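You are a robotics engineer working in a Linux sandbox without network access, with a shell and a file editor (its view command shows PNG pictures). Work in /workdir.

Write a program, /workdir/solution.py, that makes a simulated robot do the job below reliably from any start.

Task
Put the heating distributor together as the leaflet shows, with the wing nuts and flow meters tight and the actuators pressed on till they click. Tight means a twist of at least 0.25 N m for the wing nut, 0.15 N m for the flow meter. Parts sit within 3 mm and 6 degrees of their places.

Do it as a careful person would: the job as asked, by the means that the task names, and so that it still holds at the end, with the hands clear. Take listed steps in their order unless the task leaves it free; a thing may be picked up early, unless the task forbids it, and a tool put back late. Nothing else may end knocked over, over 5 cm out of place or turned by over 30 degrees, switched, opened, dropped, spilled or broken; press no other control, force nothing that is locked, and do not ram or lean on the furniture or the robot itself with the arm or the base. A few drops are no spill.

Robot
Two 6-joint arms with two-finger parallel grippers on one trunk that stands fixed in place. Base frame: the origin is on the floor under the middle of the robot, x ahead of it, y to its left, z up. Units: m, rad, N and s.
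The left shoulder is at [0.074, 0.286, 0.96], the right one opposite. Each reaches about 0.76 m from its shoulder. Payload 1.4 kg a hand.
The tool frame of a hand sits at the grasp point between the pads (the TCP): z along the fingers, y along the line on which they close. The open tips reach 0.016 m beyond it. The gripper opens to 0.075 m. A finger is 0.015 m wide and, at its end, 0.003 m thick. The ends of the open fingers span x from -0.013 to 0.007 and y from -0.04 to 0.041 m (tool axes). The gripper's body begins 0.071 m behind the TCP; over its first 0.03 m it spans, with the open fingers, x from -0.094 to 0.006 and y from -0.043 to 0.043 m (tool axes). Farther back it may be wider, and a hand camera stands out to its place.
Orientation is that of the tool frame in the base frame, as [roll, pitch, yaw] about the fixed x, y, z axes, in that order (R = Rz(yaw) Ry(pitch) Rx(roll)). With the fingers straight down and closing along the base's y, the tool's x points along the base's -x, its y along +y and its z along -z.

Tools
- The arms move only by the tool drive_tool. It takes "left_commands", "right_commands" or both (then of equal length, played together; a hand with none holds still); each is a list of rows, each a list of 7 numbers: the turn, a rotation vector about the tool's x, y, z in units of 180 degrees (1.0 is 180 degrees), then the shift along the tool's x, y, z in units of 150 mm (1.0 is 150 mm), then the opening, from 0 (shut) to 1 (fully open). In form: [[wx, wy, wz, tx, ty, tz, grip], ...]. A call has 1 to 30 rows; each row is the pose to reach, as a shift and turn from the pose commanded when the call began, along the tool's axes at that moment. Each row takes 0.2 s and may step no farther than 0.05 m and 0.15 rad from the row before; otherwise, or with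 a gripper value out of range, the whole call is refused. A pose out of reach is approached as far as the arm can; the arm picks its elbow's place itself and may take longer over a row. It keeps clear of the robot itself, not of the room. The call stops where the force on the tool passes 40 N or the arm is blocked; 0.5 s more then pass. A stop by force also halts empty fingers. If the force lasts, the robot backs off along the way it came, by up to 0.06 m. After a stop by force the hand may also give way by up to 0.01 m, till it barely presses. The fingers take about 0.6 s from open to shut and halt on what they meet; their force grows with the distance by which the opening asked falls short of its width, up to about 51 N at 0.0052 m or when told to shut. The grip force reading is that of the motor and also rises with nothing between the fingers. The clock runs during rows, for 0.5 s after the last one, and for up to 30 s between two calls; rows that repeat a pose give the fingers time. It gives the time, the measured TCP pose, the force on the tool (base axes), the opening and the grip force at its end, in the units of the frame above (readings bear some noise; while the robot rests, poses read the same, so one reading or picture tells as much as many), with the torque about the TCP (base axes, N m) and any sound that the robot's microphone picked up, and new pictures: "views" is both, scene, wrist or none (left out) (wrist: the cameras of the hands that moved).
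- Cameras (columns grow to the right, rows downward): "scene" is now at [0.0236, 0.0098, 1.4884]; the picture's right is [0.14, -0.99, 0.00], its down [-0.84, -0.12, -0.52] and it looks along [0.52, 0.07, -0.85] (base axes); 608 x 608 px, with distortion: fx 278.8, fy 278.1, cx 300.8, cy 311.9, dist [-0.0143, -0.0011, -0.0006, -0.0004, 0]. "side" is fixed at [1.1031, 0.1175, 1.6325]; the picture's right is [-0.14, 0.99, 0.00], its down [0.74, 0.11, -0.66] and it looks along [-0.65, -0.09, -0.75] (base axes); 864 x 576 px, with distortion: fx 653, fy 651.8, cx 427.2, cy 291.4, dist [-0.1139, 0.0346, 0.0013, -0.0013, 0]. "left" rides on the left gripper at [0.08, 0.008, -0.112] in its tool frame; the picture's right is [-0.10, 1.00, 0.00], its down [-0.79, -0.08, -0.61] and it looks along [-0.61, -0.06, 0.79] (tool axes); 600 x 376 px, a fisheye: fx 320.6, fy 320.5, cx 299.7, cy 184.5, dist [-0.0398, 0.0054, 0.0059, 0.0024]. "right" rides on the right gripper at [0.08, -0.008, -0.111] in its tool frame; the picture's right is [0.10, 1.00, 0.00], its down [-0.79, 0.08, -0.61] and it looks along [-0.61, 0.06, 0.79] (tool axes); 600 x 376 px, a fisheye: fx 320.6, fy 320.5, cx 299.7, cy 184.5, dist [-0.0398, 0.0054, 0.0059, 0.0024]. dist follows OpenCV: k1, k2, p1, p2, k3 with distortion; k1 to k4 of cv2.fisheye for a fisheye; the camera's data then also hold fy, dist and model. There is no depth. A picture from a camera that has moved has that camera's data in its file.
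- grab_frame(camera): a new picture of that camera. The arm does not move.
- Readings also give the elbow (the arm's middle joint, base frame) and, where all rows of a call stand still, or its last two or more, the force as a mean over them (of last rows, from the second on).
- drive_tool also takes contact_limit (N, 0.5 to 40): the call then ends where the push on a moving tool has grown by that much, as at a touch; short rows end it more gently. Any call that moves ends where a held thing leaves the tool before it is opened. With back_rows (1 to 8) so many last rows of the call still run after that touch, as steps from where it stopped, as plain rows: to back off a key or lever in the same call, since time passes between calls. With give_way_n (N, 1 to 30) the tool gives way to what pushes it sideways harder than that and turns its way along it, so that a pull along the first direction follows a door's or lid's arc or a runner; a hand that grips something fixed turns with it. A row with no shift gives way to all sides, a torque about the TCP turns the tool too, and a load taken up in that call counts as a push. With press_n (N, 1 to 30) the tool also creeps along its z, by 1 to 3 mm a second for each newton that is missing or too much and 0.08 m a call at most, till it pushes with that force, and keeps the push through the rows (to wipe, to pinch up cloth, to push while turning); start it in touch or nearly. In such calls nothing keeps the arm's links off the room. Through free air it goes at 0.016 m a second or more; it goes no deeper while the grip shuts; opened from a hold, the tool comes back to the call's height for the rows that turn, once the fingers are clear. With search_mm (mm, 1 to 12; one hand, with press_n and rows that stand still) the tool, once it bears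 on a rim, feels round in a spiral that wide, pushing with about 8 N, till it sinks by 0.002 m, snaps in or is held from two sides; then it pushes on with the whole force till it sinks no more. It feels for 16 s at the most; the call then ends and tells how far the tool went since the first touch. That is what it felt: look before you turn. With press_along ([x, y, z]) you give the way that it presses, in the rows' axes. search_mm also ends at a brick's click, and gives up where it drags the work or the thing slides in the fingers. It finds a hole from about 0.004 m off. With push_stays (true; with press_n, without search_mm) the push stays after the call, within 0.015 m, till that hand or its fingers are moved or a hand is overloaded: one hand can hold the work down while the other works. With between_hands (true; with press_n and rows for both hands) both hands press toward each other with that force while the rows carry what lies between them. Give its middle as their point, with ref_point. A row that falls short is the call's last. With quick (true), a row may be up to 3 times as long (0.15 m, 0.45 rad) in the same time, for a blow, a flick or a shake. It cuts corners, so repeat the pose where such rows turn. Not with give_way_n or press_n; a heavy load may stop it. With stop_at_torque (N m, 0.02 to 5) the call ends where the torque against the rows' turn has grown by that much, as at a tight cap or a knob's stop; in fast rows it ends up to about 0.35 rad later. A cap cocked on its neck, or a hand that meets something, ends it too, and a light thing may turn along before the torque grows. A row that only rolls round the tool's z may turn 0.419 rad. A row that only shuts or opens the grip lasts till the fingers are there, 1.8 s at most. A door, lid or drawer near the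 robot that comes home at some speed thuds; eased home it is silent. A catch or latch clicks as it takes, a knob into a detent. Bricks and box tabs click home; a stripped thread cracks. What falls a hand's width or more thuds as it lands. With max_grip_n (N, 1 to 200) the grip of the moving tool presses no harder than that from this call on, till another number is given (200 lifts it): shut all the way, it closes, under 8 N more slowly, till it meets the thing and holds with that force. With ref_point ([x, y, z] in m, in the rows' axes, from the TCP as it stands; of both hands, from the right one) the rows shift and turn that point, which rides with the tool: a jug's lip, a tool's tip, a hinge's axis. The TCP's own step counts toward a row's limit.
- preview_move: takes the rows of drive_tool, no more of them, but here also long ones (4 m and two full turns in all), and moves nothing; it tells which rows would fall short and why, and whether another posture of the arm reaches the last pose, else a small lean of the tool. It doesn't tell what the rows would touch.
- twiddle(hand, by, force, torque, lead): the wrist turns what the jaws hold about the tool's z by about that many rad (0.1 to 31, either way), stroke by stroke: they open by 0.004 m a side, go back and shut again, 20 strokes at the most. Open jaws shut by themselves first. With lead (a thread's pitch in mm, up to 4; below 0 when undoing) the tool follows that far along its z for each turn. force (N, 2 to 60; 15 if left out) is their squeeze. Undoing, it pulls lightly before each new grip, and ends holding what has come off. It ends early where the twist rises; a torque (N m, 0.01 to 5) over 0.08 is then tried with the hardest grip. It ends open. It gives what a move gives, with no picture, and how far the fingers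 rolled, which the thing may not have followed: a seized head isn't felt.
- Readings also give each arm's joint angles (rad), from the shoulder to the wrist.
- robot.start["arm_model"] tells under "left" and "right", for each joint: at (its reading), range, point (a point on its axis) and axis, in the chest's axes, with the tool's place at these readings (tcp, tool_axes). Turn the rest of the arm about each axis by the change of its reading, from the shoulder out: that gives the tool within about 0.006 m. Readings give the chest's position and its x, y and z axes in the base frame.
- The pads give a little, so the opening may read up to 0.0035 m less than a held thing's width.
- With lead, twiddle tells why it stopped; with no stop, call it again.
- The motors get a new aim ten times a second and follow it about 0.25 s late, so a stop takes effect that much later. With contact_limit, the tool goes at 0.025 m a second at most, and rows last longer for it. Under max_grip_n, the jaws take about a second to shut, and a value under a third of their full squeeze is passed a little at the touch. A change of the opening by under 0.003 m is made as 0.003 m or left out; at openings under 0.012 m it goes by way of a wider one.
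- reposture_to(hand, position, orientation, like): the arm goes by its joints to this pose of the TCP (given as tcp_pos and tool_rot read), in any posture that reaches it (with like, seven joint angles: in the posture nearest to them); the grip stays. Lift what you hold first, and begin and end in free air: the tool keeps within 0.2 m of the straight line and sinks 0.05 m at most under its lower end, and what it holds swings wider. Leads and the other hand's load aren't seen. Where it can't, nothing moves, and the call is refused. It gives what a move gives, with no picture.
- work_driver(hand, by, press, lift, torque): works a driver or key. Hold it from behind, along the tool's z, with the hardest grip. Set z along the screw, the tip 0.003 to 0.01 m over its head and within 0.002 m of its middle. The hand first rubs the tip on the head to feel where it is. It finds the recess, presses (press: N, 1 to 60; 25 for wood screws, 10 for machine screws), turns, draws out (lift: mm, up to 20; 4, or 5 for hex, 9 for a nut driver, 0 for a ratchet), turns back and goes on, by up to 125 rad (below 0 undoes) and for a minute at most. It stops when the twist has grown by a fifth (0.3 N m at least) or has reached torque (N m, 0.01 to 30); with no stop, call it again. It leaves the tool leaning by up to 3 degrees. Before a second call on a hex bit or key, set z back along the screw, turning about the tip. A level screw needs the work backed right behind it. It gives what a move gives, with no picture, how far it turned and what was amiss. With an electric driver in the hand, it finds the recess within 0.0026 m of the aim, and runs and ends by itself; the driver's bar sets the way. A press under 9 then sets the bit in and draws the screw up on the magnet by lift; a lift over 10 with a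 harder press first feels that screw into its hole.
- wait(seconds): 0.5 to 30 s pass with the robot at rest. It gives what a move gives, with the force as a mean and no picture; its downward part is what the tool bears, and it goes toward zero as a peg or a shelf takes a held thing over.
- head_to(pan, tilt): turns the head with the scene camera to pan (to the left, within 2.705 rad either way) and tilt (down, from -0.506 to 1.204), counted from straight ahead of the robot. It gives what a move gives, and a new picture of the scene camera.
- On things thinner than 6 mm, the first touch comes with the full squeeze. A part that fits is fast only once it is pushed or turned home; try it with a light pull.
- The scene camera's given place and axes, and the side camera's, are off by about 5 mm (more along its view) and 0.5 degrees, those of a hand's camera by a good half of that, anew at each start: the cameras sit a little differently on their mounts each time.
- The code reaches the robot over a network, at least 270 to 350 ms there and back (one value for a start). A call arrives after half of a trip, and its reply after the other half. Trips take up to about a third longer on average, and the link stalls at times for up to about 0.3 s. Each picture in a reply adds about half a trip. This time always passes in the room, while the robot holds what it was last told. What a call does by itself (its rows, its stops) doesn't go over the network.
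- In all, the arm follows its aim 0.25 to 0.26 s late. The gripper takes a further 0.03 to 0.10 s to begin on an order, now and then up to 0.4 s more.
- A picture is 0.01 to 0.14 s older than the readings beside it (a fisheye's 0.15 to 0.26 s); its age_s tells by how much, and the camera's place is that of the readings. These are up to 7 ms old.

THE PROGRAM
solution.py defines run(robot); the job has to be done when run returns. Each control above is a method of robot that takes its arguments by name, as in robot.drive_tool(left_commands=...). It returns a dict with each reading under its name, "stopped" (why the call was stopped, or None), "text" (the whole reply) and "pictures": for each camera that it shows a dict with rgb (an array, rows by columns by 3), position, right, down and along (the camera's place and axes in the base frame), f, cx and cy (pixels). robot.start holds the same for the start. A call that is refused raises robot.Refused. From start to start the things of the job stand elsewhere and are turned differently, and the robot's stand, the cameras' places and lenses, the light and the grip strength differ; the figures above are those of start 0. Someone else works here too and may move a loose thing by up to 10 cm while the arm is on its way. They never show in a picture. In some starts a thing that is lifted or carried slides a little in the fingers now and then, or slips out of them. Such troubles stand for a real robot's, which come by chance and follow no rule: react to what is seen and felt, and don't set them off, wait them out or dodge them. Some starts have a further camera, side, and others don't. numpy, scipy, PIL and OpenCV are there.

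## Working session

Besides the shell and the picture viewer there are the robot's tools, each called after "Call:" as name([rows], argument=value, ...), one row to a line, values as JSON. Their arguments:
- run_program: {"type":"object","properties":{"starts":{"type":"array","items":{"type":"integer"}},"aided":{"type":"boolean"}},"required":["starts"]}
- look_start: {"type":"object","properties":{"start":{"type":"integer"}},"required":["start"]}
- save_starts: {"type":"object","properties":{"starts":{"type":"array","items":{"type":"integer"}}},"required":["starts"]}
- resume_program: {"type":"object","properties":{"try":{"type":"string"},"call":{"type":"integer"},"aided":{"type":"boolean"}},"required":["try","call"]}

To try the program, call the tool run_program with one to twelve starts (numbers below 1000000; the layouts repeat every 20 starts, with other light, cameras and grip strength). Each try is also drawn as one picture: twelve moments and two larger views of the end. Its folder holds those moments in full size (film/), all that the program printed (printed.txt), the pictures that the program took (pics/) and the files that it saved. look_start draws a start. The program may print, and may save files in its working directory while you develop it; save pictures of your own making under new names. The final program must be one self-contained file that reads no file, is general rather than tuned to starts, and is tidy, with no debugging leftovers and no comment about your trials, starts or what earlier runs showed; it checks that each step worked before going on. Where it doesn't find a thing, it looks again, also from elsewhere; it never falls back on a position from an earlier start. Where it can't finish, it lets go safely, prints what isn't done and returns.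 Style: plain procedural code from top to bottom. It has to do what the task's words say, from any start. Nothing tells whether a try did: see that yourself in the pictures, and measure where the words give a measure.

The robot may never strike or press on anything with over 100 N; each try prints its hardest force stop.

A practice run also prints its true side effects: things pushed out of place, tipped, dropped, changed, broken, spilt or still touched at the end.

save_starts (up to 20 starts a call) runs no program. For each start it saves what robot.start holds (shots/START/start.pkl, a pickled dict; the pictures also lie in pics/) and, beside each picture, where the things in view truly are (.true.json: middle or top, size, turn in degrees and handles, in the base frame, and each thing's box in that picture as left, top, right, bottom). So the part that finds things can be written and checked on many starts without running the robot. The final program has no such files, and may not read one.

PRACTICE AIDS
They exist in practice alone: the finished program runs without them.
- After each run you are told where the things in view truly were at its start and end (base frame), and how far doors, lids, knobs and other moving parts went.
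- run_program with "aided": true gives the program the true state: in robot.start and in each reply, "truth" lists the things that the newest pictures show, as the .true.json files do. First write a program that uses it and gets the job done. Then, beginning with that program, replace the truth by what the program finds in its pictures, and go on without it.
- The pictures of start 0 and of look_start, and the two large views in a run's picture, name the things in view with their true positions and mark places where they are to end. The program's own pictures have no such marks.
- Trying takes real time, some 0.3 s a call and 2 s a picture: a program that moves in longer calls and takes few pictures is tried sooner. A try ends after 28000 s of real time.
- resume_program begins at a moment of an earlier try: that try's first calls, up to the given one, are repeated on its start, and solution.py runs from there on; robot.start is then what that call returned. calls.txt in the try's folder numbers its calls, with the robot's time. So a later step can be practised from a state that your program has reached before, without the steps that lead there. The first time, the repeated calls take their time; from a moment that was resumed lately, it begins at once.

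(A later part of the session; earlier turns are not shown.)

```bash
cd /workdir && cat src/p7_skills.py src/p8_screw.py
```

```text
# ---------------------------------------------------------------- picking and placing

def fitting(base, seats, entry, rest, turns, play, pushes, grip):
    """How a kind is fitted: on what, where, how far above its seat it enters and first comes to rest, into how many
    equal turns its symmetry is split, how far off it still goes in, with what pushes, and how hard it is held."""
    return SimpleNamespace(**locals())


FITTINGS = {'red bar': fitting('stand', [(0, 0.055, 0.067)], 0.02, 0, 1, 0.0025, (2, 5, 8), 200),
            'blue bar': fitting('stand', [(0, -0.055, 0.067)], 0.02, 0, 1, 0.0025, (2, 5, 8), 200),
            'strap': fitting('stand', [(x, 0, 0.0735) for x in (-0.105, 0.105)], 0.0205, 0, 2, 0.0013, (0.5, 2.5), 200),
            'nut': fitting('stand', [(x, 0, 0.0895) for x in (-0.105, 0.105)], 0.0165, 0.008, 24, 0.0011, (1, 3), 30),
            'meter': fitting('red bar', [(x, 0, 0.018) for x in (0, -0.05, 0.05)], 0.01, 0.005, 24, 0.0011, (1, 3), 40),
            'actuator': fitting('blue bar', [(x, 0, 0.017) for x in (0, -0.05, 0.05)], 0.011, 0.001, 24, 0.0011, (1.5, 4), 40)}


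def base_of(kind):
    return things_of(FITTINGS[kind].base)[0]


def put_in_place(kinds):
    for kind in kinds:
        for thing in things_of(kind):
            if thing.place is not None:
                thing.pose = base_of(kind).pose @ thing.place


def locate_stand(view, kind):
    """Refit the stand together with the bars that lie in it, and then the bar that carries a kind."""
    stand = things_of('stand')[0]
    members = [(stand, np.eye(4))] + [(bar, bar.place) for bar in things_of(*BARS) if bar.place is not None]
    sightings = [(view, thing.shape, relative, scene_around(view, thing, S.arm[view.camera].load)) for thing, relative in members]
    found = fit(sightings, levelled(stand.pose), (0.006, 0.006, 0.004, 0.015, 0.015, 0.03))
    say('stand', round(found.share, 2), found.hits, err(stand.pose, found.pose), mm(np.sqrt(np.diag(found.spread))))
    if found.share < 0.4:
        guess = match_at(view, gains(view, *[thing for thing, _ in members]), 'stand', middle(stand), 0.1)[1]
        moved = fit(sightings, guess, (0.01, 0.01, 0.004, 0.015, 0.015, 0.06), (16, 12, 8, 5, 3, 2, 2))
        found = moved if moved.share > 0.55 and moved.hits > 1.5 * found.hits + 40 else found
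    stand.pose = found.pose
    put_in_place(FITTINGS)
    if base_of(kind) is not stand:
        bar = base_of(kind)
        bar.pose = fit_thing(view, bar, (0.001, 0.0007, 0.0005, 0.002, 0.002, 0.003), (4, 3, 2, 2)).pose
        say('bar', err(stand.pose @ bar.place, bar.pose))
        put_in_place([kind])


def locate_load(view):
    """Refit what the hand holds: close to how it was taken, unless the picture shows that it has slid."""
    arm = S.arm[view.camera]
    thing = arm.load
    sighting = (view, thing.shape, arm.taken, scene_around(view, thing))
    doubt = np.array([0.001, 0.0005, 0.001, 0.008, 0.008 if thing.kind in SMALL else 0.03, 0.008])
    found = fit([sighting], view.tool, doubt, (8, 5, 3, 2, 2))
    slid = fit([sighting], view.tool, doubt * [4, 1.5, 4, 2, 10, 2], (20, 16, 12, 8, 5, 3, 2, 2))
    say('load', round(found.share, 2), found.hits, err(np.eye(4), inverse(view.tool) @ found.pose), 'slid', round(slid.share, 2), slid.hits, err(np.eye(4), inverse(view.tool) @ slid.pose))
    if slid.share > max(0.45, found.share + 0.15) and slid.hits > found.hits:
        thing.pose = slid.pose @ arm.taken
        arm.taken = inverse(view.tool) @ thing.pose
    else:
        thing.pose = found.pose @ arm.taken
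    if thing.kind == 'strap' and unit(view.pose[:3, 3] - thing.pose[:3, 3]) @ thing.pose[:3, 2] > 0.6:
        step, clear = find_rim(view, thing.pose @ pose(0.015 * Z), 0.0047, (0.001, 0.006))
        say('rim', mm(step), round(float(clear), 2))
        thing.pose = thing.pose @ pose(step * (clear > 0.38))
    arm.hold = inverse(view.tool) @ thing.pose


def approach(hand, thing, relative, width, stages):
    """Bring the hand to a pose in a loose thing's frame, looking before each stage: (distance left, tolerance)."""
    known = thing.pose = settled(thing.kind, thing.pose)
    travel(hand, solve_many(hand, backed(known @ relative, 0.04)), width=width)
    for distance, within in stages:
        view, thing.pose = look(hand), known
        there = track(view, thing)
        snap(view, 'locate')
        if not there:
            thing.seen = 1.0
            S.blanks.append(middle(thing))
            raise failure(hand, 'the %s is not where it was' % thing.kind)
        if np.any(apart(known @ relative, thing.pose @ relative) > np.array([0.012, 0.2])):
            thing.seen = 1.0
            raise Setback('the %s has moved' % thing.kind)
        goal = thing.pose @ relative
        settle(hand, backed(goal, distance), 0.01 * Z, goal[:3, 2], within, (0.002 + distance / 5, 0.04))


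def pick(plan, thing):
    hand, grasp, arm = plan.hand, plan.grasp, S.arm[plan.hand]
    stages = [(0.018, 0.002), (0, 0.001)] + ([(0, 0.0006)] if thing.kind == 'nut' and grasp.width > 0.03 else [])
    approach(hand, thing, plan.turn @ grasp.tool, plan.width, stages)
    say('at grasp', err(np.eye(4), inverse(thing.pose @ plan.turn @ grasp.tool) @ tool_pose(hand)))
    arm.hold = inverse(tool_pose(hand)) @ thing.pose @ plan.turn
    set_jaws(hand, 0, FITTINGS[thing.kind].grip)
    say('closed', opening(hand), S.reply[hand + '_grasp_force'], force(hand))
    if opening(hand) < 0.003 or not grasp.rough and abs(opening(hand) - grasp.width) > 0.004:
        set_jaws(hand, plan.width)
        thing.seen = 1.0
        S.blanks.append(middle(thing))
        raise failure(hand, 'the fingers missed the ' + thing.kind)
    arm.hold = arm.taken = pose((0, -(arm.hold @ grasp.tool)[1, 3], 0)) @ arm.hold
    arm.load, arm.weight = thing, BAR_WEIGHT * (thing.kind in BARS)
    shift(hand, lifted(tool_pose(hand), 0.035), 0.006)
    if grasp.fits:
        view = look(hand)
        locate_load(view)
        snap(view, 'held')
        arm.taken = arm.hold


def nod(hand, rise, push=0.0):
    """Raise or lower the hand by the shoulder alone, so that the other joints stay as they are."""
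    q, shoulder = joints(hand), np.eye(6)[1]
    turn = rise / jacobian(hand, q, forward(hand, q)[:3, 3])[2, 1]
    follow(hand, [q + shoulder * turn * k / 4 for k in range(1, 5)], free=False, push=push * shoulder)


def lower(hand, depth, pushes):
    """Nod down by `depth`, leaning on what is in the way with one push after another. Returns whether it got there."""
    goal = tool_pose(hand)[2, 3] - depth
    for push in pushes:
        nod(hand, goal - tool_pose(hand)[2, 3], push)
        say('  lower', push, mm(tool_pose(hand)[2, 3] - goal), S.reply[hand + '_ft_force'])
        if tool_pose(hand)[2, 3] < goal + 0.002:
            return True
    return False


def withdraw(hand):
    """Take the hand a little way back, or else up."""
    for goal in (backed(tool_pose(hand), 0.035), lifted(tool_pose(hand), 0.035)):
        path = straight(hand, tool_pose(hand), goal, 0.008)
        if path and follow(hand, path):
            return


def release(hand):
    arm = S.arm[hand]
    thing, arm.weight = arm.load, 0
    thing.pose = tool_pose(hand) @ arm.hold
    set_jaws(hand, 0, FITTINGS[thing.kind].grip)
    set_jaws(hand, opening(hand) + 0.011)
    arm.load = None
    withdraw(hand)


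def lay(hand, where, rest):
    """Leave the load on the table at a pose, from which it settles to another."""
    arm = S.arm[hand]
    thing, tool = arm.load, where @ inverse(arm.hold)
    travel(hand, solve_many(hand, lifted(tool, 0.03)))
    shift(hand, lifted(tool, 0.003), 0.005, free=False)
    lower(hand, tool_pose(hand)[2, 3] - tool[2, 3] + 0.005, (2, 5) if thing.kind in BARS else (1,))
    release(hand)
    thing.pose, thing.seen = rest, 1.0
    say('laid', near(thing))


def put_aside(hand):
    """Leave the load on a free place of the table, or else on whatever is below it."""
    arm = S.arm[hand]
    thing, grasp = arm.load, new_grasp(inverse(arm.hold), opening(hand), 0)
    stops = stopovers(thing, tool_pose(hand)[:3, 3], None)
    costs = way_costs(thing, np.array([stop[0] for stop in stops]), slice(0, 0), hand, grasp) + [stop[1] for stop in stops]
    for k in np.argsort(costs)[:min(300, np.isfinite(costs).sum())]:
        if lies_free(thing, stops[k][0]) and room_for(hand, grasp, thing, stops[k][0], grasp.width + 0.011) >= 0:
            return lay(hand, stops[k][0], stops[k][2])
    for _ in range(10):
        if not lower(hand, 0.02, (2,)):
            break
    release(hand)
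    thing.pose, thing.seen = fallen(thing.kind, thing.pose), 1.0


def drag(thing):
    """Press the shut fingertips on a thing that cannot be taken and pull it nearer or into the open.

    Returns whether there was a way to do so.
    """
    where = settled(thing.kind, thing.pose)
    points = apply(where, load_points(thing.kind))
    top, raised = points[points[:, 2] > points[:, 2].max() - 0.001].mean(0), points[points[:, 2] > points[:, 2].min() + 0.005]
    pulls, options = [], []
    for way in np.array([spin(2, angle)[:, 0] for angle in np.arange(24) * np.pi / 12]):
        rolling = np.linalg.norm(np.cross(way, where[:3, 2])) if thing.kind in SMALL[1:] else 0
        pull = way * (0.06 - 0.045 * rolling ** 2)
        rooms = [gap(raised + pull * k / 4, 0, [thing], 0.04, 0) for k in range(5)]
        if min(rooms) > min(0.004, rooms[0] - 0.001) and on_map(S.table, top + pull) > 0.04:
            nearer = [max(0.55, min(radius(hand, point) for hand in HANDS)) for point in (top, top + pull)]
            pulls.append((100 * (nearer[1] - nearer[0]) + 100 * (rooms[0] - rooms[-1]) + 2 * rolling, pull))
    for (cost, pull), hand, tilt, roll in itertools.product(pulls, HANDS, np.radians(np.arange(0, 73, 6)), (np.pi / 2, -np.pi / 2, 0)):
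        rotation = pointing(bearing(hand, top), tilt, roll)
        tool = pose(top - rotation @ (-0.001, -0.003 * np.sign(rotation[2, 1]), 0.015), rotation) if roll else tip_pose(top, rotation)
        cost += (roll == 0) + tilt + 2 * reach_cost(hand, np.array([tool, pose(pull) @ tool]), 0.03).max()
        if np.isfinite(cost) and thing.kind not in BARS:
            options.append((cost, hand, tool, pull))
    for _, hand, tool, pull in sorted(options, key=lambda option: option[0]):
        if all(arm_gap(hand, solve_many(hand, pose(pull * k / 3) @ tool), 0, [thing]) > 0.001 for k in range(4)):
            say('drag', thing.kind, hand, deg(np.arccos(-tool[2, 2])), mm(pull))
            relative = inverse(where) @ lifted(tool, 0.007)
            approach(hand, thing, relative, 0, [(0, 0.0015)] * 2)
            tool, thing.seen = lifted(thing.pose @ relative, -0.007), 1.0
            path = straight(hand, tool, pose(pull) @ tool, 0.005)
            if path is None:
                raise failure(hand, 'the %s is out of reach' % thing.kind)
            follow(hand, [solve_many(hand, tool)] * 4, free=False, push=3)
            follow(hand, path, free=False, push=3, pushing=True)
            nod(hand, 0.03)
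            thing.pose = pose(pull) @ thing.pose
            say('dragged', near(thing))
            return True
    return False


# ---------------------------------------------------------------- bringing a part into its seat

def height_over(hand, where):
    """How far the load is above a pose on its base."""
    arm = S.arm[hand]
    return (tool_pose(hand) @ arm.hold)[2, 3] - (base_of(arm.load.kind).pose @ where)[2, 3]


def hover(hand, entry, looks):
    """Hold the load just over a pose on its base, on the arc that the shoulder takes.

    Gives where that arc arrives on the pose's level, in the base's frame.
    """
    arm, kind = S.arm[hand], S.arm[hand].load.kind
    tip = Z * 0.012 * (kind == 'strap')
    for _ in range(looks):
        view = look(hand)
        locate_stand(view, kind)
        locate_load(view)
        snap(view, 'hover')
        point, target = apply(arm.hold, tip), apply(base_of(kind).pose @ entry, tip)
        way = unit(jacobian(hand, joints(hand), target)[:3, 1])
        goal = pose(0.005 * way / way[2]) @ base_of(kind).pose @ entry @ inverse(arm.hold)
        before = apply(tool_pose(hand), point)
        say('hover', err(tool_pose(hand) @ arm.hold, goal @ arm.hold), near(arm.load))
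        settle(hand, goal, point, way, FITTINGS[kind].play / 2, (0.003, 0.035))
        if np.linalg.norm(apply(tool_pose(hand), point) - before) < 0.003:
            break
    now = apply(tool_pose(hand), point)
    return apply(inverse(base_of(kind).pose), now + way * (target[2] - now[2]) / way[2])


def enter(hand, seat):
    """Bring the load over its seat and feel it in, trying the likeliest spot that is left each time."""
    arm, kind = S.arm[hand], S.arm[hand].load.kind
    fits = FITTINGS[kind]
    entry = lifted(seat, fits.entry)
    travel(hand, solve_many(hand, lifted(base_of(kind).pose @ entry, 0.018) @ inverse(arm.hold)))
    if kind == 'meter':
        hover(hand, pose(0.008 * Y) @ entry, 2)
        lower(hand, height_over(hand, entry) + 0.008, fits.pushes)
        say('rim at', mm(height_over(hand, entry)), near(arm.load))
        entry = lifted(entry, np.clip(height_over(hand, entry), -0.006, 0.006))
        nod(hand, 0.006)
    spots = np.stack(np.meshgrid(*[np.arange(-0.006, 0.0061, 0.0003)] * 2, [0]), -1)[:, :, 0]
    across = spots @ (inverse(base_of(kind).pose) @ tool_pose(hand))[:3, 1]
    distance = np.linalg.norm(spots, axis=-1)
    chance = np.exp(-0.5 * ((distance / 0.0017) ** 2 + (across / 0.0011) ** 2)) + 0.05 * np.exp(-0.5 * (distance / 0.003) ** 2)
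    for attempt in range(6 if kind in BARS else 24):
        aim = spots.reshape(-1, 3)[ndimage.gaussian_filter(chance, fits.play / 0.0005, mode='constant').argmax()]
        landing = hover(hand, pose(aim) @ entry, 2 if attempt else 4) - entry[:3, 3]
        inside = lower(hand, height_over(hand, entry) + min(0.008, fits.entry - fits.rest - 0.0005), fits.pushes)
        say('PECK', kind, attempt, mm(aim[:2]), mm(landing[:2]), inside, mm(height_over(hand, entry)), where_truly(hand, seat))
        if inside:
            return
        chance *= 1 - 0.85 * np.exp(-(np.linalg.norm((spots - landing)[..., :2], axis=-1) / fits.play) ** 4)
        nod(hand, 0.005 - height_over(hand, entry))
    raise failure(hand, 'the %s does not go into its seat' % kind)


def set_down(hand, seat):
    """Take the load, which has entered its seat, all the way down and let go."""
    fits = FITTINGS[S.arm[hand].load.kind]
    rest = lifted(seat, fits.rest)
    if fits.entry - fits.rest > 0.012:
        shift(hand, lifted(tool_pose(hand), -height_over(hand, rest) - 0.002), 0.004, free=False)
    if not fits.rest or height_over(hand, rest) > 0.003:
        lower(hand, height_over(hand, rest) + 0.002, fits.pushes[:2])
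    release(hand)


def check_place(hand, thing):
    """Make sure by pictures that a thing sits where it was put; if not, it counts as loose again."""
    for roll in (None, 0, 1.5, -1.5):
        view = look(hand) if roll is None else look_at(middle(thing), roll, 0.24)
        if view:
            place, thing.place = thing.place, None
            locate_stand(view, thing.kind)
            thing.place, thing.pose = place, base_of(thing.kind).pose @ place
            found = confirm(view, gains(view, thing), thing, thing.pose)
            off = to_vector(inverse(thing.pose) @ found.pose)
            snap(view, 'placed')
            say('PLACED', thing.kind, '%.2f %.2f %d' % (found.share, found.score, found.hits), mm(off[:3]), deg(off[3:]), near(thing))
            limit = [0.004] * 3 + [0.15, 0.15, 4] if thing.kind in SMALL else [0.0022, 0.003, 0.003, 0.04, 0.06, 0.08]
            if found.share > 0.4 and found.hits > 20 and (np.abs(off) < limit).all():
                thing.place = place @ pose(off[:3] * [1, 0.5, 0] * (thing.kind in BARS))
                return
    thing.place, thing.pose, thing.seen = None, found.pose, 1.0 if found.rating < 1 else 0.2
    raise Setback('the %s does not sit right' % thing.kind)


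# ---------------------------------------------------------------- screwing and pressing

# For each kind: height of the fingertips over its seat, opening for the way back, least opening when it is held,
# the angle that it takes to screw it home, and the twist that shows it to be tight with some to spare.
THREADS = {'nut': (0.0045, 0.056, 0.012, 40, 0.4), 'meter': (0.021, 0.037, 0.021, 19, 0.24)}


def grip_at(point, azimuth, tilt):
    """Tool pose with the fingertips on both sides of a point on an upright part's axis."""
    beyond = 0.007 * np.sin(tilt) - 0.006 * np.cos(tilt) ** 2
    return tip_pose(point + beyond * spin(2, azimuth)[:, 0], pointing(azimuth, tilt))


def plan_stroke(thing, point, width):
    """The hand, tilt, first azimuth and angle of the widest free sweep round an upright part.

    Wings are either turned by a quarter, so that they are taken by the tips every other time, or by nearly a half.
    """
    options, step = [], np.radians(5)
    for hand, tilt in itertools.product(HANDS, np.radians([0, 8, 16, 24, 32, 40, 46, 52, 58, 64])):
        azimuths = bearing(hand, point) + step * np.arange(-24, 25)
        tools = np.array([grip_at(point, azimuth, tilt) for azimuth in azimuths])
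        run = 0
        for azimuth, q, cost in zip(azimuths, solve_many(hand, tools), reach_cost(hand, tools, 0.1)):
            run = run + 1 if cost < 5 and arm_gap(hand, q, width, [thing]) > 0.001 else 0
            angle = min((run - 1) * step, np.pi)
            if thing.kind == 'nut' and angle < 2.44:
                angle = min(angle, np.pi / 2)
            options.append((0.5 * tilt + 0.2 * abs(azimuth - angle / 2 - azimuths[24]) - angle, hand, tilt, azimuth, angle))
    return min(options)[1:]


def order_seats(kind):
    """The seats of a kind in the order that leaves the hand the most room at each."""
    base, real = base_of(kind).pose, S.things

    @functools.lru_cache(None)
    def hardship(seat, taken):
        S.things = list(real)
        thing = [add_thing(kind, base @ pose(other)) for other in (seat, *taken)][0]
        angle = plan_stroke(thing, apply(thing.pose, 0.021 * Z), 2 * thing.shape.high[0] + 0.011)[3]
        S.things = real
        return 1 / (0.15 + angle) ** 2

    return min(itertools.permutations(FITTINGS[kind].seats),
               key=lambda order: sum(hardship(seat, frozenset(order[:k])) for k, seat in enumerate(order)))


def swing(hand, point, tilt, first, last, width, push=0.0):
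    """Set the jaws, then carry the hand round an upright part."""
    azimuths = np.linspace(first, last, int(abs(last - first) / 0.11) + 2)[1:]
    follow(hand, [solve_many(hand, grip_at(point, azimuth, tilt)) for azimuth in azimuths], width, width > 0, push)


def screw(thing):
    """Turn a part that sits on its thread, stroke by stroke, until it is tight.

    The jaws bring a wing nut into line as they shut, so the wings need not be seen.
    """
    height, width, least, home, tight = THREADS[thing.kind]
    seat = lifted(thing.place, -FITTINGS[thing.kind].rest)

    def point():
        return apply(base_of(thing.kind).pose @ seat, Z * height)

    hand, tilt, first, angle = plan_stroke(thing, point(), width)
    if angle < (1.25 if thing.kind == 'nut' else 0.25):
        raise Setback('there is no room to turn the ' + thing.kind)
    say('stroke plan', thing.kind, hand, deg(tilt), deg(first - bearing(hand, point())), deg(angle))
    travel(hand, solve_many(hand, backed(grip_at(point(), first - angle / 2, tilt), 0.04)), width=width)
    locate_stand(look(hand), thing.kind)
    shift(hand, grip_at(point(), first - angle / 2, tilt), 0.006)
    azimuth, twists, signs, misses, piece = first - angle / 2, [], 0, 0, np.pi / 2
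    while signs < 2 and misses < 3 and thing.turned < 2.5 * home:
        swing(hand, point(), tilt, azimuth, first, width)
        if len(twists) < 1 or misses:
            view = look(hand)
            locate_stand(view, thing.kind)
            snap(view, 'stroke')
        settle(hand, grip_at(point(), first, tilt), 0.01 * Z, Z, 0.002, (0.0025, 0.06))
        set_jaws(hand, 0, 25)
        azimuth, held = first, opening(hand)
        misses = misses + 1 if held < least else 0
        while azimuth > first - angle + 0.01 and signs < 2 and opening(hand) > least:
            step = (azimuth - first + angle) / np.ceil((azimuth - first + angle) / piece - 0.01)
            swing(hand, point(), tilt, azimuth, azimuth - step, 0, 1.0)
            azimuth, thing.turned = azimuth - step, thing.turned + step
            twists.append(S.reply[hand + '_wrist_torque'][2])
            rise = twists[-1] - np.clip(np.median(twists[:8]), 0, 0.25)
            astray = apart(tool_pose(hand), grip_at(point(), azimuth, tilt))[0]
            say('STROKE', thing.kind, deg(thing.turned), held, opening(hand), 'twist', twists[-1], 'astray', mm((inverse(grip_at(point(), azimuth, tilt)) @ tool_pose(hand))[:3, 3]), where_truly(hand, None, thing))
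            signs = signs + 1 if rise > tight else max(0, signs - 0.25)
            if thing.turned > 0.6 * home and (rise > tight / 2 or astray > 0.005 or abs(opening(hand) - held) > 0.0015):
                piece = 0.35
        set_jaws(hand, 0, 25)
    set_jaws(hand, width)
    withdraw(hand)
    if signs < 2:
        thing.place, thing.pose, thing.seen, thing.turned = None, fallen(thing.kind, thing.pose), 1.0, 0
        raise Setback('the %s does not come tight' % thing.kind)
    thing.place = seat


def press(thing):
    """Press an actuator home with the shut fingertips, harder and harder until it clicks."""
    def top(height):
        return apply(base_of(thing.kind).pose @ thing.place, Z * (0.0525 + height))

    options = []
    for hand, tilt, turn in itertools.product(HANDS, np.radians(np.arange(0, 61, 5)), (0, 0.4, -0.4, 0.8, -0.8)):
        tool = tip_pose(top(0), pointing(bearing(hand, top(0)) + turn, tilt))
        options.append((tilt + 0.3 * abs(turn) + reach_cost(hand, tool), hand, tool))
    for cost, hand, tool in sorted(options, key=lambda option: option[0]):
        if np.isfinite(cost) and arm_gap(hand, solve_many(hand, tool), 0, [thing]) > 0.004:
            break
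    else:
        raise Setback('there is no room to press the actuator')
    travel(hand, solve_many(hand, lifted(tool, 0.025)), width=0)
    view = look(hand)
    locate_stand(view, thing.kind)
    snap(view, 'press')
    settle(hand, tip_pose(top(0.006), tool[:3, :3]), 0.015 * Z, Z, 0.0012, (0.003, 0.05))
    q = solve_many(hand, tip_pose(top(0), tool[:3, :3]))
    for push in (4, 12, 18, 23, 28, 33, 38, 44):
        if S.snapped or not follow(hand, [q] * 4, free=False, push=push, pushing=push > 4):
            break
        say('PRESS', push, err(forward(hand, q), tool_pose(hand)), force(hand)[0], S.snapped)
    follow(hand, [q] * 3, free=False)
    shift(hand, lifted(tool_pose(hand), 0.03))
    if not S.snapped:
        raise failure(hand, 'the actuator does not click')
```

```bash
cd /workdir && cat src/p9_job.py src/dev.py exp.py build.py rl.sh
```

```text
# ---------------------------------------------------------------- the job

def loose(*kinds):
    """The parts of some kinds that are not yet on the stand, the nearest first."""
    return sorted((thing for thing in things_of(*kinds) if thing.place is None),
                  key=lambda thing: min(radius(hand, middle(thing)) for hand in HANDS))


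def open_seats(kind):
    """The poses that a part may have in a seat not yet taken; on a bar, in the seat that is next."""
    fits = FITTINGS[kind]
    taken = [thing.place[:2, 3] for thing in things_of(kind) if thing.place is not None]
    seats = [seat for seat in fits.seats if all(np.linalg.norm(other - seat[:2]) > 0.02 for other in taken)]
    return [pose(seat, spin(2, 2 * np.pi * k / fits.turns)) for seat in (seats[:1] if fits.base in BARS else seats)
            for k in range(fits.turns)]


def goals_for(kind):
    return [base_of(kind).pose @ lifted(seat, FITTINGS[kind].rest) for seat in open_seats(kind)]


def make_sure_of(thing):
    if thing.seen == 1 and not inspect(thing):
        find_again(thing)


def move_aside(thing, shunned):
    """Lay a loose thing down well away from some points. Returns whether there was a way to do so."""
    make_sure_of(thing)
    plan = plan_carry(thing, [], shunned)
    if plan:
        say('aside', thing.kind, plan.hand, plan.grasp.rough, plan.goal[:3, 3])
        pick(plan, thing)
        lay(plan.hand, plan.goal, plan.rest)
        make_sure_of(thing)
    return plan is not None


def gap_between(thing, other, rise=0.0):
    """The room between another thing and one that is lifted straight up by `rise`."""
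    points = np.vstack([apply(lifted(thing.pose, up), load_points(thing.kind)) for up in np.arange(0, rise + 0.01, 0.02)])
    return spare(other.shape, apply(inverse(other.pose), points), np.zeros(len(points)), 0.15)


def free_up(thing):
    """Make a thing that cannot be taken easier to get at: move a neighbour away, or drag it."""
    far = min(radius(hand, middle(thing)) for hand in HANDS) > 0.6
    if far and drag(thing):
        return
    for other in sorted(loose('strap', *SMALL), key=lambda other: gap_between(thing, other)):
        if other not in [thing] + thing.evicted and gap_between(thing, other) < 0.09:
            if move_aside(other, apply(thing.pose, load_points(thing.kind))):
                thing.evicted.append(other)
                return
    if far or not drag(thing):
        raise Setback('there is no way to take the ' + thing.kind)


def hemmed_in(thing, coming):
    """Whether the parts that are to come onto the stand would make a loose thing hard to take."""
    real, S.things = S.things, things_of(*FIXTURES) + coming + [thing]
    where, distance = settled(thing.kind, thing.pose), min(gap_between(thing, other, 0.08) for other in coming)
    ways = sum(grasp.cost < 2 and reach_cost(hand, where @ grasp.tool) < 1 and room_for(hand, grasp, thing, where, grasp.width + 0.018) > 0.004
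               for hand in HANDS for grasp in grasps(thing.kind, posture_of(thing.kind, where)))
    S.things = real
    return distance < 0.012 or distance < 0.13 and ways < 2


def clear_the_way():
    """Move away the small parts that the bars would put out of the hands' reach."""
    stand, real, S.things = things_of('stand')[0], S.things, []
    coming = [add_thing(kind, stand.pose @ pose(seat)) for kind in BARS + ('strap',) for seat in FITTINGS[kind].seats]
    coming += [add_thing('meter', coming[0].pose @ pose(seat)) for seat in FITTINGS['meter'].seats]
    S.things, shunned = real, np.vstack([apply(other.pose, load_points(other.kind)) for other in coming])
    for thing in loose('strap', *SMALL):
        for _ in range(4):
            make_sure_of(thing)
            if not hemmed_in(thing, coming) or move_aside(thing, shunned) or not drag(thing):
                break


def fetch(kind):
    """Take up a part of a kind, so that it can be fitted. Gives the hand and the seat."""
    queue = loose(kind)
    for _ in range(10):
        for thing in queue:
            make_sure_of(thing)
            plan = plan_carry(thing, goals_for(kind))
            if plan:
                break
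        else:
            free_up(queue[0])
            continue
        say('plan', kind, plan.hand, plan.steps, 'rough' * plan.grasp.rough, round(plan.grasp.width, 3), mm(plan.grasp.tool[:3, 3]).round(), deg(np.arcsin(plan.grasp.tool[2, 1])) * (kind == 'strap'), tilts(thing.pose @ plan.turn @ plan.grasp.tool), '->', tilts(plan.goal @ plan.grasp.tool), plan.goal[:3, 3], round(float(plan.cost), 1))
        seat = min(open_seats(kind), key=lambda seat: sum(apart(base_of(kind).pose @ seat, plan.goal)))
        pick(plan, thing)
        if plan.steps == 1:
            return plan.hand, seat
        lay(plan.hand, plan.goal, plan.rest)
        queue.sort(key=lambda other: other is not thing)
    raise Setback('the %s does not come to hand' % kind)


def put_on(kind):
    """Bring one more part of a kind into a seat."""
    hand, seat = fetch(kind)
    thing, rest, S.snapped = S.arm[hand].load, lifted(seat, FITTINGS[kind].rest), False
    try:
        enter(hand, seat)
        set_down(hand, seat)
    except Setback:
        if S.arm[hand].load or np.linalg.norm((middle(thing) - centre_of(thing.shape, base_of(kind).pose @ seat))[:2]) > 0.012:
            raise
        recover()
    thing.place, thing.pose = rest, base_of(kind).pose @ rest
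    if kind != 'nut':
        check_place(hand, thing)


def recover():
    """After a setback: put down what is still held, let go of anything else, and take the hands back."""
    for hand in HANDS:
        if S.arm[hand].load:
            put_aside(hand)
            continue
        if S.arm[hand].width < 0.003:
            set_jaws(hand, opening(hand) + 0.02)
        if travel_gap(hand, joints(hand)) < 0.012:
            withdraw(hand)


def persevere(step, attempts):
    """Carry out a step, starting it afresh after each setback."""
    for attempt in range(attempts):
        try:
            if attempt:
                recover()
            return step()
        except (Setback, S.robot.Refused) as trouble:
            say('SETBACK', trouble)
            last = trouble
    raise Setback(str(last))


def fit_one(kind):
    """Put a part on and make it fast, going on from where an earlier attempt got to."""
    if all(thing.done or thing.place is None for thing in things_of(kind)):
        put_on(kind)
    thing = next(thing for thing in things_of(kind) if thing.place is not None and not thing.done)
    if kind in THREADS:
        screw(thing)
    elif kind == 'actuator':
        press(thing)
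    thing.done = True
    say('DONE', kind, near(thing))
    checkpoint('%s%d' % (kind.split()[0], sum(thing.done for thing in things_of(kind))))


def run(robot):
    begin(robot)
    try:
        persevere(get_bearings, 2)
        checkpoint('cal')
        persevere(clear_the_way, 6)
        for kind, fits in FITTINGS.items():
            fits.seats = order_seats(kind) if fits.base in BARS else fits.seats
            while sum(thing.done for thing in things_of(kind)) < len(fits.seats):
                persevere(lambda: fit_one(kind), 12)
    except Setback as trouble:
        print('Stopped:', trouble)
    try:
        persevere(lambda: [recover(), park('left'), park('right')], 3)
    except Setback as trouble:
        print('The hands are not parked:', trouble)
    for kind, fits in FITTINGS.items():
        missing = len(fits.seats) - sum(thing.done for thing in things_of(kind))
        if missing:
            print('Not done: %d of %d %s parts' % (missing, len(fits.seats), kind))
# ======================================================== development aids
import pickle, base64, zlib, time, sys, traceback
np.set_printoptions(precision=4,suppress=True,linewidth=170)
LOGF=None
def say(*a):
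    global LOGF
    if LOGF is None: LOGF=open('log.txt','w')
    print('[%d t%.0f]'%(CALLS[0],S.reply['time']),*a,file=LOGF); LOGF.flush()
CALLS=[0]; VIEWS=[]
class Spy:
    def __init__(s,r): s.r=r; s.start=r.start; s.Refused=r.Refused
    def __getattr__(s,n):
        def f(**k):
            out=getattr(s.r,n)(**k); CALLS[0]+=1
            if n=='grab_frame':
                S.reply['truth']=out.get('truth')

            if out.get('stopped') or 'out of reach' in out.get('text','') or n in('twiddle',) or 'search_mm' in k or any(w in out.get('text','') for w in('sound','click','crack','thud','heard','microphone')):
                say('   >>',n,{a:b for a,b in k.items() if 'commands' not in a},out.get('stopped'),'|',' / '.join(l for l in out['text'].split('\n') if not l.startswith(('left','right','chest','head','time','truth','stopped')))[:600])
            return out
        return f
def mm(v): return (np.array(v)*1000).round(1)
def deg(v): return np.degrees(v).round(1)
def err(a,b):
    return '%s mm %s deg'%(mm(b[:3,3]-a[:3,3]),deg(Rotation.from_matrix(b[:3,:3]@a[:3,:3].T).as_rotvec()))
def force(h): return S.reply.get(h+'_mean force',S.reply[h+'_ft_force']),S.reply[h+'_wrist_torque']
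def draw(view,scene,scale=1.0,others=None):
    im=cv2.resize(view.rgb[:,:,::-1],None,fx=scale,fy=scale,interpolation=cv2.INTER_CUBIC)
    for k,(m,T) in enumerate(scene):
        e=outline(view,m,T,view.screens+[s for j,s in enumerate(scene) if j!=k])[0]
        for u,v in pixels(view,apply(T,e[:,:3])).reshape(-1,2):
            cv2.circle(im,(int(((u+.5)*scale-.5)*16),int(((v+.5)*scale-.5)*16)),9,(0,255,0),-1,cv2.LINE_AA,4)
    return im
def snap(view,tag):
    VIEWS.append(dict(call=CALLS[0],tag=tag,view={k:v for k,v in vars(view).items() if k not in('linear','screens','match')},width=opening(view.camera) if view.camera in HANDS else 0,
        things=[(t.kind,t.pose.copy()) for t in S.things if t.kind in SHAPES],truth=S.reply.get('truth')))
def checkpoint(name):
    keep={k:v for k,v in vars(S).items() if k not in('robot','reply','things','arm')}
    keep['things']=[{k:v for k,v in vars(t).items() if k not in('shape','evicted')} for t in S.things]
    keep['arm']={h:SimpleNamespace(**{**vars(a),'load':None if a.load is None else S.things.index(a.load)}) for h,a in S.arm.items()}
    for k in('table','clutter','bare'): keep[k]=keep[k].clip(-.1,.1).astype(np.float16)
    pickle.dump((CALLS[0],keep),open('ck_%s.pkl'%name,'wb')); say('checkpoint',name)
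def unpack(raw):
    CALLS[0],keep=pickle.loads(raw); S.balance={}; vars(S).update(keep); S.things=[]
    for k in('table','clutter','bare'):
        if k in keep: setattr(S,k,keep[k].astype(float))
    for t in keep['things']:
        t=t if isinstance(t,dict) else vars(t)
        if t['kind'] in SHAPES: vars(add_thing(t['kind'],t['pose'])).update({k:v for k,v in t.items() if k!='shape'})
    for k,v in dict(blanks=[],snapped=False,bare=keep.get('bare',keep['clutter']).astype(float)).items(): vars(S).setdefault(k,v)
    for a in S.arm.values():
        for k,v in dict(failures=[],target=None,taken=a.hold).items(): vars(a).setdefault(k,v)
        a.base=getattr(a,'base',pose(getattr(a,'shift',np.zeros(3)))); a.load=None if a.load is None else S.things[a.load]
def restore(robot,blob):
    unpack(zlib.decompress(base64.b64decode(blob))); S.robot=robot; S.reply=robot.start
NAMES={'distributor stand':'stand','red flow bar':'red bar','blue return bar':'blue bar','clamp strap':'strap','wing nut':'nut','flow meter':'meter','valve actuator':'actuator','meter holder':'holder','bar rest':'rest'}
def truth(kind=None):
    T=S.reply.get('truth') or []
    return [(t['name'],t['centre'],t['yaw'],t['tilt']) for t in T if kind is None or NAMES.get(t['name'])==kind]
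job=run
def run(robot):
    robot=Spy(robot)
    try:
        if RESUME: restore(robot,RESUME)
        main(robot)
    except Exception:
        say(traceback.format_exc()); print(traceback.format_exc()[-600:])
    finally:
        for v in VIEWS: v['view']['rgb']=cv2.imencode('.png',v['view']['rgb'])[1]; v['view']['lens']={k:x for k,x in v['view']['lens'].items() if k!='rgb'}
        pickle.dump(VIEWS,open('views.pkl','wb'))
def near(thing):
    t=min(truth(thing.kind),key=lambda t:np.linalg.norm(np.array(t[1])-middle(thing)),default=None)
    return t and t[1:]
def tilts(T): return '%.0f/%.0f'%(deg(np.arccos(-T[2,2])),deg(np.arccos(-T[2,:3]@[-.61,0,.79])))
def where_truly(h,seat,thing=None):
    if not AIDED[0]: return ''
    thing=thing or S.arm[h].load
    if seat is None and thing.kind!='nut': return ''
    S.robot.grab_frame(camera=h); t=near(thing); b=truth(FITTINGS[thing.kind].base)
    if not t or not b or seat is None: return t
    R=spin(2,np.radians(b[0][2])); c=R.T@(np.array(t[0])-b[0][1])+([0,0,.053] if thing.kind in BARS+('strap','nut') else [-.017,0,-.003])
    return 'true',mm(c-seat[:3,3]),t[1:]
AIDED=[0]
def main(robot):
    global begin,get_bearings,clear_the_way,checkpoint
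    AIDED[0]=1
    if RESUME:
        begin=lambda r:None; get_bearings=lambda:None
        if any(t.place is not None for t in S.things): clear_the_way=lambda:None
    job(robot)
"""build.py EXPFILE [RUN CHECKPOINT]: development build of solution.py"""
import sys,glob,base64,zlib,pickle
src=''.join(open(f).read() for f in sorted(glob.glob('src/p*.py')))+open('src/dev.py').read()
blob=''
if len(sys.argv)>2:
    f=glob.glob(f'runs/{sys.argv[2]}*/ck_{sys.argv[3]}.pkl')[0]; raw=open(f,'rb').read()
    blob=base64.b64encode(zlib.compress(raw)).decode(); print(f,'call',pickle.loads(raw)[0])
open('solution.py','w').write(src+'RESUME=%r\n'%blob+open(sys.argv[1]).read())
#!/bin/sh
# rl.sh RUN [from-call]: condensed log
cut -c1-${3:-190} /workdir/runs/$1*/log.txt | sed 's/deg \[.*//; s/np.float64//g' | awk -v n=${2:-0} '{c=substr($1,2)+0; if(c>=n || substr($1,1,1)!="[") print}' | grep -v -e '] load' -e '] stand' -e '] hover' -e '] rim' -e '] LAND'
```

```bash
cd /workdir && ./rl.sh 042_start13 100 170 | grep -v -e 'track' -e 'locate' | awk '{c=substr($1,2)+0; if(c<330) print}' | head -90
```

```text
[103 t280] PLACED red bar 0.77 0.37 181 [-0.8  0.1  0.3] [-0.2  0.1 -0.1] ([0.567, 0.23, 0.804], -86.0, 0)
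[103 t280] DONE red bar ([0.567, 0.23, 0.804], -86.0, 0)
[103 t280] checkpoint red1
[103 t280] plan blue bar left 1  0.034 [-15.   0.   7.] 0.0 30/68 -> 30/67 [0.4602 0.2056 0.8067] 5.9
[110 t297] at grasp [-0.  -0.8  0.4] mm [ 0.3 -0.1 -0. ] deg
[111 t299] closed 0.0339 52.1 ([2.9, 3.2, 0.4], [0.08, 0.01, 0.04])
[121 t319]   lower 2 -2.3 [-3.5, -1.2, -4.5]
[122 t319] PECK blue bar 0 [-0. -0.] [-0.2  0.4] True -10.4 ('true', array([-18.9,   0.2,   8. ]), (-86.0, 2))
[124 t324]   lower 2 1.0 [-6.4, -0.6, -3.1]
[128 t329] PLACED blue bar 0.67 0.32 137 [ 0.1 -0.1  0.3] [-0.5  0.  -0.1] ([0.457, 0.221, 0.804], -86.0, 0)
[128 t329] DONE blue bar ([0.457, 0.221, 0.804], -86.0, 0)
[128 t329] checkpoint blue1
[128 t329] plan strap left 1  0.022 [ 0.  5. 20.] 0.0 5/43 -> 5/43 [0.5071 0.3152 0.8144] 4.0
[131 t343] SETBACK the strap is not where it was
[133 t351] plan strap left 1  0.022 [ 0.  5. 20.] 0.0 5/43 -> 5/43 [0.5071 0.3152 0.8144] 4.0
[138 t365] at grasp [-0.4  0.7  0.9] mm [-0.2 -0.2  0. ] deg
[139 t367] closed 0.0216 51.9 ([-0.8, -2.2, -1.4], [0.06, -0.05, 0.04])
[150 t388]   lower 0.5 -0.4 [-3.4, 0.0, 0.0]
[151 t388] PECK strap 0 [-0. -0.] [ 0.  -0.2] True -8.3 ('true', array([-0.3, -0.7, 21.5]), (-86.0, 1))
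[153 t393]   lower 0.5 2.0 [0.4, 0.7, 3.4]
[154 t395]   lower 2.5 1.7 [-2.9, 0.5, 2.4]
[158 t400] PLACED strap 0.89 -0.00 55 [ 0.2 -0.7  0.3] [ 0.1 -0.  -0. ] ([0.505, 0.313, 0.822], -86.0, 0)
[158 t400] DONE strap ([0.505, 0.313, 0.822], -86.0, 0)
[158 t400] checkpoint strap1
[158 t400] plan strap left 1  0.022 [ 0.  3. 21.] 0.0 20/58 -> 20/58 [0.5202 0.1033 0.8131] 4.2
[165 t417] at grasp [ 0.2 -0.4 -0.1] mm [ 0.1  0.1 -0. ] deg
[166 t419] closed 0.0216 51.9 ([0.0, 0.4, -1.0], [-0.05, -0.06, -0.01])
[179 t443]   lower 0.5 8.1 [-4.8, 1.8, 2.3]
[180 t445]   lower 2.5 7.6 [-8.3, 4.1, 3.4]
[181 t445] PECK strap 0 [-0. -0.] [-0.1 -0.4] False -0.4 ('true', array([ 0. , -3.3, 31.5]), (94.0, 2))
[187 t455]   lower 0.5 7.1 [-8.1, 4.3, 1.1]
[188 t457]   lower 2.5 6.6 [-7.7, 2.8, 3.7]
[189 t457] PECK strap 1 [-0.   1.2] [0.4 1. ] False -1.4 ('true', array([ 0.1, -2.3, 31.5]), (94.0, 1))
[199 t472]   lower 0.5 8.1 [-0.4, -0.2, 3.7]
[200 t474]   lower 2.5 7.5 [-2.6, 1.2, 4.3]
[201 t474] PECK strap 2 [-0.  -1.8] [ 0.  -1.2] False -0.5 ('true', array([-0. , -4.3, 31.5]), (94.0, 1))
[205 t482]   lower 0.5 1.4 [-1.9, 1.8, 0.6]
[206 t482] PECK strap 3 [-0.6  1.8] [-0.9  1.4] True -6.6 ('true', array([-0.8, -1.3, 24.5]), (94.0, 1))
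[208 t486]   lower 0.5 0.8 [-5.4, 2.0, 0.4]
[212 t492] PLACED strap 0.93 0.06 51 [-0.5  0.3  0.4] [-0.1 -0.   0.2] ([0.52, 0.104, 0.822], 94.0, 0)
[212 t492] DONE strap ([0.52, 0.104, 0.822], 94.0, 0)
[212 t492] checkpoint strap2
[212 t492] plan nut left 2  0.041 [-0.  7. 22.] -0.0 50/88 -> 26/12 [ 0.3377 -0.1013  0.742 ] 9.6
[222 t515] SETBACK the nut is not where it was
[228 t537] plan nut right 2  0.041 [ 0.  8. 17.] 0.0 15/23 -> 46/84 [ 0.3375 -0.1044  0.744 ] 9.9
[246 t566] at grasp [1.  0.4 0.8] mm [ 0.2  0.  -0.1] deg
[247 t569] closed 0.0399 30.5 ([0.0, 0.2, 0.1], [0.0, 0.09, 0.03])
[251 t582]   lower 1 3.5 [-2.4, -0.6, 5.1]
[254 t587] laid ([0.331, -0.111, 0.751], 126.0, 0)
[256 t592] plan nut left 1  0.016 [ 0. -0. 18.] 0.0 15/53 -> 15/53 [0.5048 0.3125 0.8381] 4.1
[264 t618] at grasp [-0.5 -0.4 -1.4] mm [ 0.  -0.1  0. ] deg
[265 t620] closed 0.0156 30.9 ([2.0, -3.0, 1.2], [0.13, -0.01, 0.04])
[268 t623]    >> drive_tool {} stopped in row 30 (left hand): the held thing left the tool; the commanded pose is now the measured one | heard: thud
[270 t634] stroke plan nut left 0.0 90.0 180.0
[288 t673] SETBACK the nut does not come tight
[288 t673] plan nut left 2  0.041 [ 0.  8. 16.] 0.0 10/28 -> 51/89 [0.34   0.0251 0.744 ] 11.1
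[298 t692] at grasp [ 0.4  0.4 -0. ] mm [-0.   0.  -0.5] deg
[299 t694] closed 0.0408 30.9 ([-3.3, 3.2, 0.1], [-0.01, -0.02, 0.03])
[304 t710]   lower 1 5.6 [-2.1, 3.2, 8.1]
[307 t715] laid ([0.337, 0.029, 0.751], 2.0, 0)
[309 t721] plan nut left 1  0.016 [-0.  0. 18.] 0.0 15/53 -> 16/53 [0.5074 0.3118 0.8386] 4.1
[314 t733] at grasp [ 0.7 -0.2  0.1] mm [-0.   0.1  0. ] deg
[315 t735] closed 0.0159 30.8 ([1.6, -1.7, -1.2], [0.01, 0.03, -0.03])
[327 t758]   lower 1 5.5 [-6.4, 0.2, 3.8]
[328 t760]   lower 3 5.0 [-6.7, 0.3, 3.8]
[329 t760] PECK nut 0 [-0. -0.] [0.3 0. ] False -3.0 ('true', array([-3.3, -0.4, 27.5]), (-71.0, 1))
```

```bash
cd /workdir && ./rl.sh 042_start13 330 170 | grep -v -e 'track' -e 'locate' -e '  lower' | head -110
```

```text
[336 t771] PECK nut 1 [-1.2 -0.3] [-1.2 -0.4] False -3.1 ('true', array([-4.3, -0.4, 27.5]), (-71.0, 1))
[344 t784] PECK nut 2 [1.5 0.6] [1.7 0.8] True -10.7 ('true', array([-0.2,  0.3, 18.5]), (-70.0, 0))
[347 t789] stroke plan nut left 0.0 90.0 180.0
[356 t813] STROKE nut 90.0 0.0153 0.0153 twist 0.06 astray [4.  0.7 2.1] ([0.506, 0.313, 0.848], -160.0, 0)
[358 t818] STROKE nut 180.0 0.0153 0.0153 twist 0.09 astray [ 3.4 -1.3  2. ] ([0.506, 0.313, 0.848], 111.0, 0)
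[364 t836] STROKE nut 270.0 0.0153 0.0153 twist 0.07 astray [1.4 0.8 2.1] ([0.506, 0.313, 0.848], 20.0, 0)
[366 t841] STROKE nut 360.0 0.0153 0.0153 twist 0.11 astray [ 0.9 -0.9  1.8] ([0.506, 0.313, 0.847], -69.0, 0)
[372 t859] STROKE nut 450.0 0.0153 0.0153 twist 0.11 astray [2.9 0.9 1.3] ([0.506, 0.313, 0.847], -160.0, 0)
[374 t864] STROKE nut 540.0 0.0153 0.0153 twist 0.12 astray [ 1.6 -1.2  1.2] ([0.506, 0.313, 0.847], 111.0, 0)
[380 t882] STROKE nut 630.0 0.0153 0.0153 twist 0.1 astray [2.4 0.8 2. ] ([0.506, 0.313, 0.846], 20.0, 0)
[382 t887] STROKE nut 720.0 0.0153 0.0153 twist 0.12 astray [ 1.5 -1.2  1.9] ([0.506, 0.313, 0.846], -69.0, 0)
[388 t906] STROKE nut 810.0 0.0153 0.0153 twist 0.13 astray [2.1 0.9 1.7] ([0.506, 0.313, 0.846], -160.0, 0)
[390 t911] STROKE nut 900.0 0.0153 0.0153 twist 0.1 astray [ 1.9 -1.1  1.2] ([0.506, 0.313, 0.845], 110.0, 0)
[396 t929] STROKE nut 990.0 0.0153 0.0153 twist 0.1 astray [2.1 0.8 0.8] ([0.506, 0.313, 0.845], 20.0, 0)
[398 t934] STROKE nut 1080.0 0.0153 0.0153 twist 0.08 astray [ 1.7 -1.1  0.3] ([0.506, 0.313, 0.845], -69.0, 0)
[404 t952] STROKE nut 1170.0 0.0153 0.0153 twist 0.1 astray [2.1 0.8 1.8] ([0.506, 0.313, 0.844], -160.0, 0)
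[406 t957] STROKE nut 1260.0 0.0153 0.0153 twist 0.09 astray [ 2.  -1.   1.7] ([0.506, 0.313, 0.844], 111.0, 0)
[412 t976] STROKE nut 1350.0 0.0153 0.0153 twist 0.1 astray [2.8 0.6 1.4] ([0.506, 0.313, 0.844], 20.0, 0)
[414 t980] STROKE nut 1440.0 0.0153 0.0153 twist 0.1 astray [ 1.8 -1.3  0.8] ([0.506, 0.313, 0.843], -69.0, 0)
[420 t998] STROKE nut 1530.0 0.0153 0.0153 twist 0.08 astray [3.6 0.8 1. ] ([0.506, 0.313, 0.843], -159.0, 0)
[422 t1003] STROKE nut 1620.0 0.0153 0.0153 twist 0.13 astray [ 2.3 -1.2  0.7] ([0.506, 0.313, 0.843], 112.0, 0)
[428 t1021] STROKE nut 1710.0 0.0153 0.0153 twist 0.1 astray [3.1 0.8 1.7] ([0.506, 0.313, 0.843], 21.0, 0)
[430 t1026] STROKE nut 1800.0 0.0153 0.0153 twist 0.08 astray [ 2.2 -1.   1.4] ([0.506, 0.313, 0.842], -69.0, 0)
[436 t1045] STROKE nut 1890.0 0.0153 0.0153 twist 0.1 astray [2.7 0.5 1.8] ([0.506, 0.313, 0.842], -159.0, 0)
[438 t1050] STROKE nut 1980.0 0.0153 0.015 twist 0.11 astray [ 2.3 -1.1  1.4] ([0.506, 0.313, 0.842], 111.0, 0)
[444 t1068] STROKE nut 2070.0 0.0153 0.0153 twist 0.1 astray [2.6 0.4 0.7] ([0.506, 0.313, 0.841], 21.0, 0)
[446 t1072] STROKE nut 2160.0 0.0153 0.0153 twist 0.15 astray [ 2.6 -1.2  0.3] ([0.506, 0.313, 0.841], -67.0, 0)
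[452 t1091] STROKE nut 2250.0 0.0153 0.0201 twist 1.09 astray [3.4 2.2 0.8] ([0.506, 0.313, 0.841], -136.0, 0)
[454 t1094] STROKE nut 2268.0 0.0153 0.0222 twist 1.2 astray [2.9 1.9 0.3] ([0.506, 0.313, 0.841], -148.0, 0)
[457 t1100] DONE nut ([0.506, 0.313, 0.841], -149.0, 0)
[457 t1100] checkpoint nut1
[486 t1197] plan nut left 3  0.041 [-2.  7.  7.] 0.0 50/88 -> 50/88 [0.34   0.4094 0.7482] 18.9
[488 t1209] SETBACK the nut is not where it was
[508 t1273] drag nut left 18.0 [-42.4  42.4   0. ]
[517 t1297] dragged ([0.592, 0.427, 0.754], 57.0, 90)
[519 t1304] plan nut left 3 rough 0.038 [-2.  9. 12.] 0.0 16/22 -> 15/23 [0.34   0.2706 0.7482] 28.9
[531 t1330] at grasp [-0.  -0.4  0.1] mm [ 0.1 -0.  -0.1] deg
[532 t1333] closed 0.036 29.5 ([0.0, 0.1, 1.0], [0.04, -0.01, -0.04])
[533 t1333]    >> drive_tool {} stopped in row 4 (left hand): the held thing left the tool; the commanded pose is now the measured one | 
[534 t1336] SETBACK the nut slipped from the fingers
[539 t1349] drag nut left 36.0 [-30.  52.   0.]
[541 t1360] SETBACK the nut is not where it was
[545 t1372] drag nut left 24.0 [-15.5  58.    0. ]
[553 t1393] dragged ([0.603, 0.41, 0.754], -169.0, 90)
[555 t1397] drag nut left 12.0 [-58.  -15.5   0. ]
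[563 t1420] dragged ([0.542, 0.389, 0.748], -157.0, 90)
[566 t1430] plan nut left 3  0.041 [-2.  8. 13.] -0.0 11/27 -> 10/28 [0.34   0.2706 0.7482] 17.4
[569 t1442] SETBACK the nut is not where it was
[573 t1454] plan nut left 3  0.041 [-2.  8. 13.] -0.0 10/28 -> 10/28 [0.34   0.2494 0.7482] 23.1
[576 t1466] SETBACK the nut is not where it was
[580 t1477] plan nut left 3  0.041 [-2.  8. 13.] -0.0 10/27 -> 10/28 [0.34   0.2494 0.7482] 23.8
[583 t1489] SETBACK the nut is not where it was
[587 t1501] plan nut left 3 rough 0.039 [-4.  8. 11.] 0.0 10/28 -> 10/28 [0.34   0.2494 0.7482] 23.8
[590 t1515] SETBACK the nut is not where it was
[594 t1527] plan nut left 3 rough 0.038 [-2.  9. 11.] -0.0 9/29 -> 10/28 [0.3453 0.2508 0.7482] 26.5
[601 t1547] at grasp [0.1 0.5 0.5] mm [ 0.2 -0.8 -0.6] deg
[602 t1549] closed 0.0369 30.8 ([-3.8, -1.6, 0.5], [-0.02, -0.01, -0.03])
[604 t1552]    >> drive_tool {} stopped in row 7 (left hand): the held thing left the tool; the commanded pose is now the measured one | heard: thud
[605 t1555] SETBACK the nut slipped from the fingers
[614 t1584] SETBACK there is no way to take the nut
[614 t1584] SETBACK there is no way to take the nut
[614 t1584] SETBACK there is no way to take the nut
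[614 t1584] SETBACK there is no way to take the nut
```

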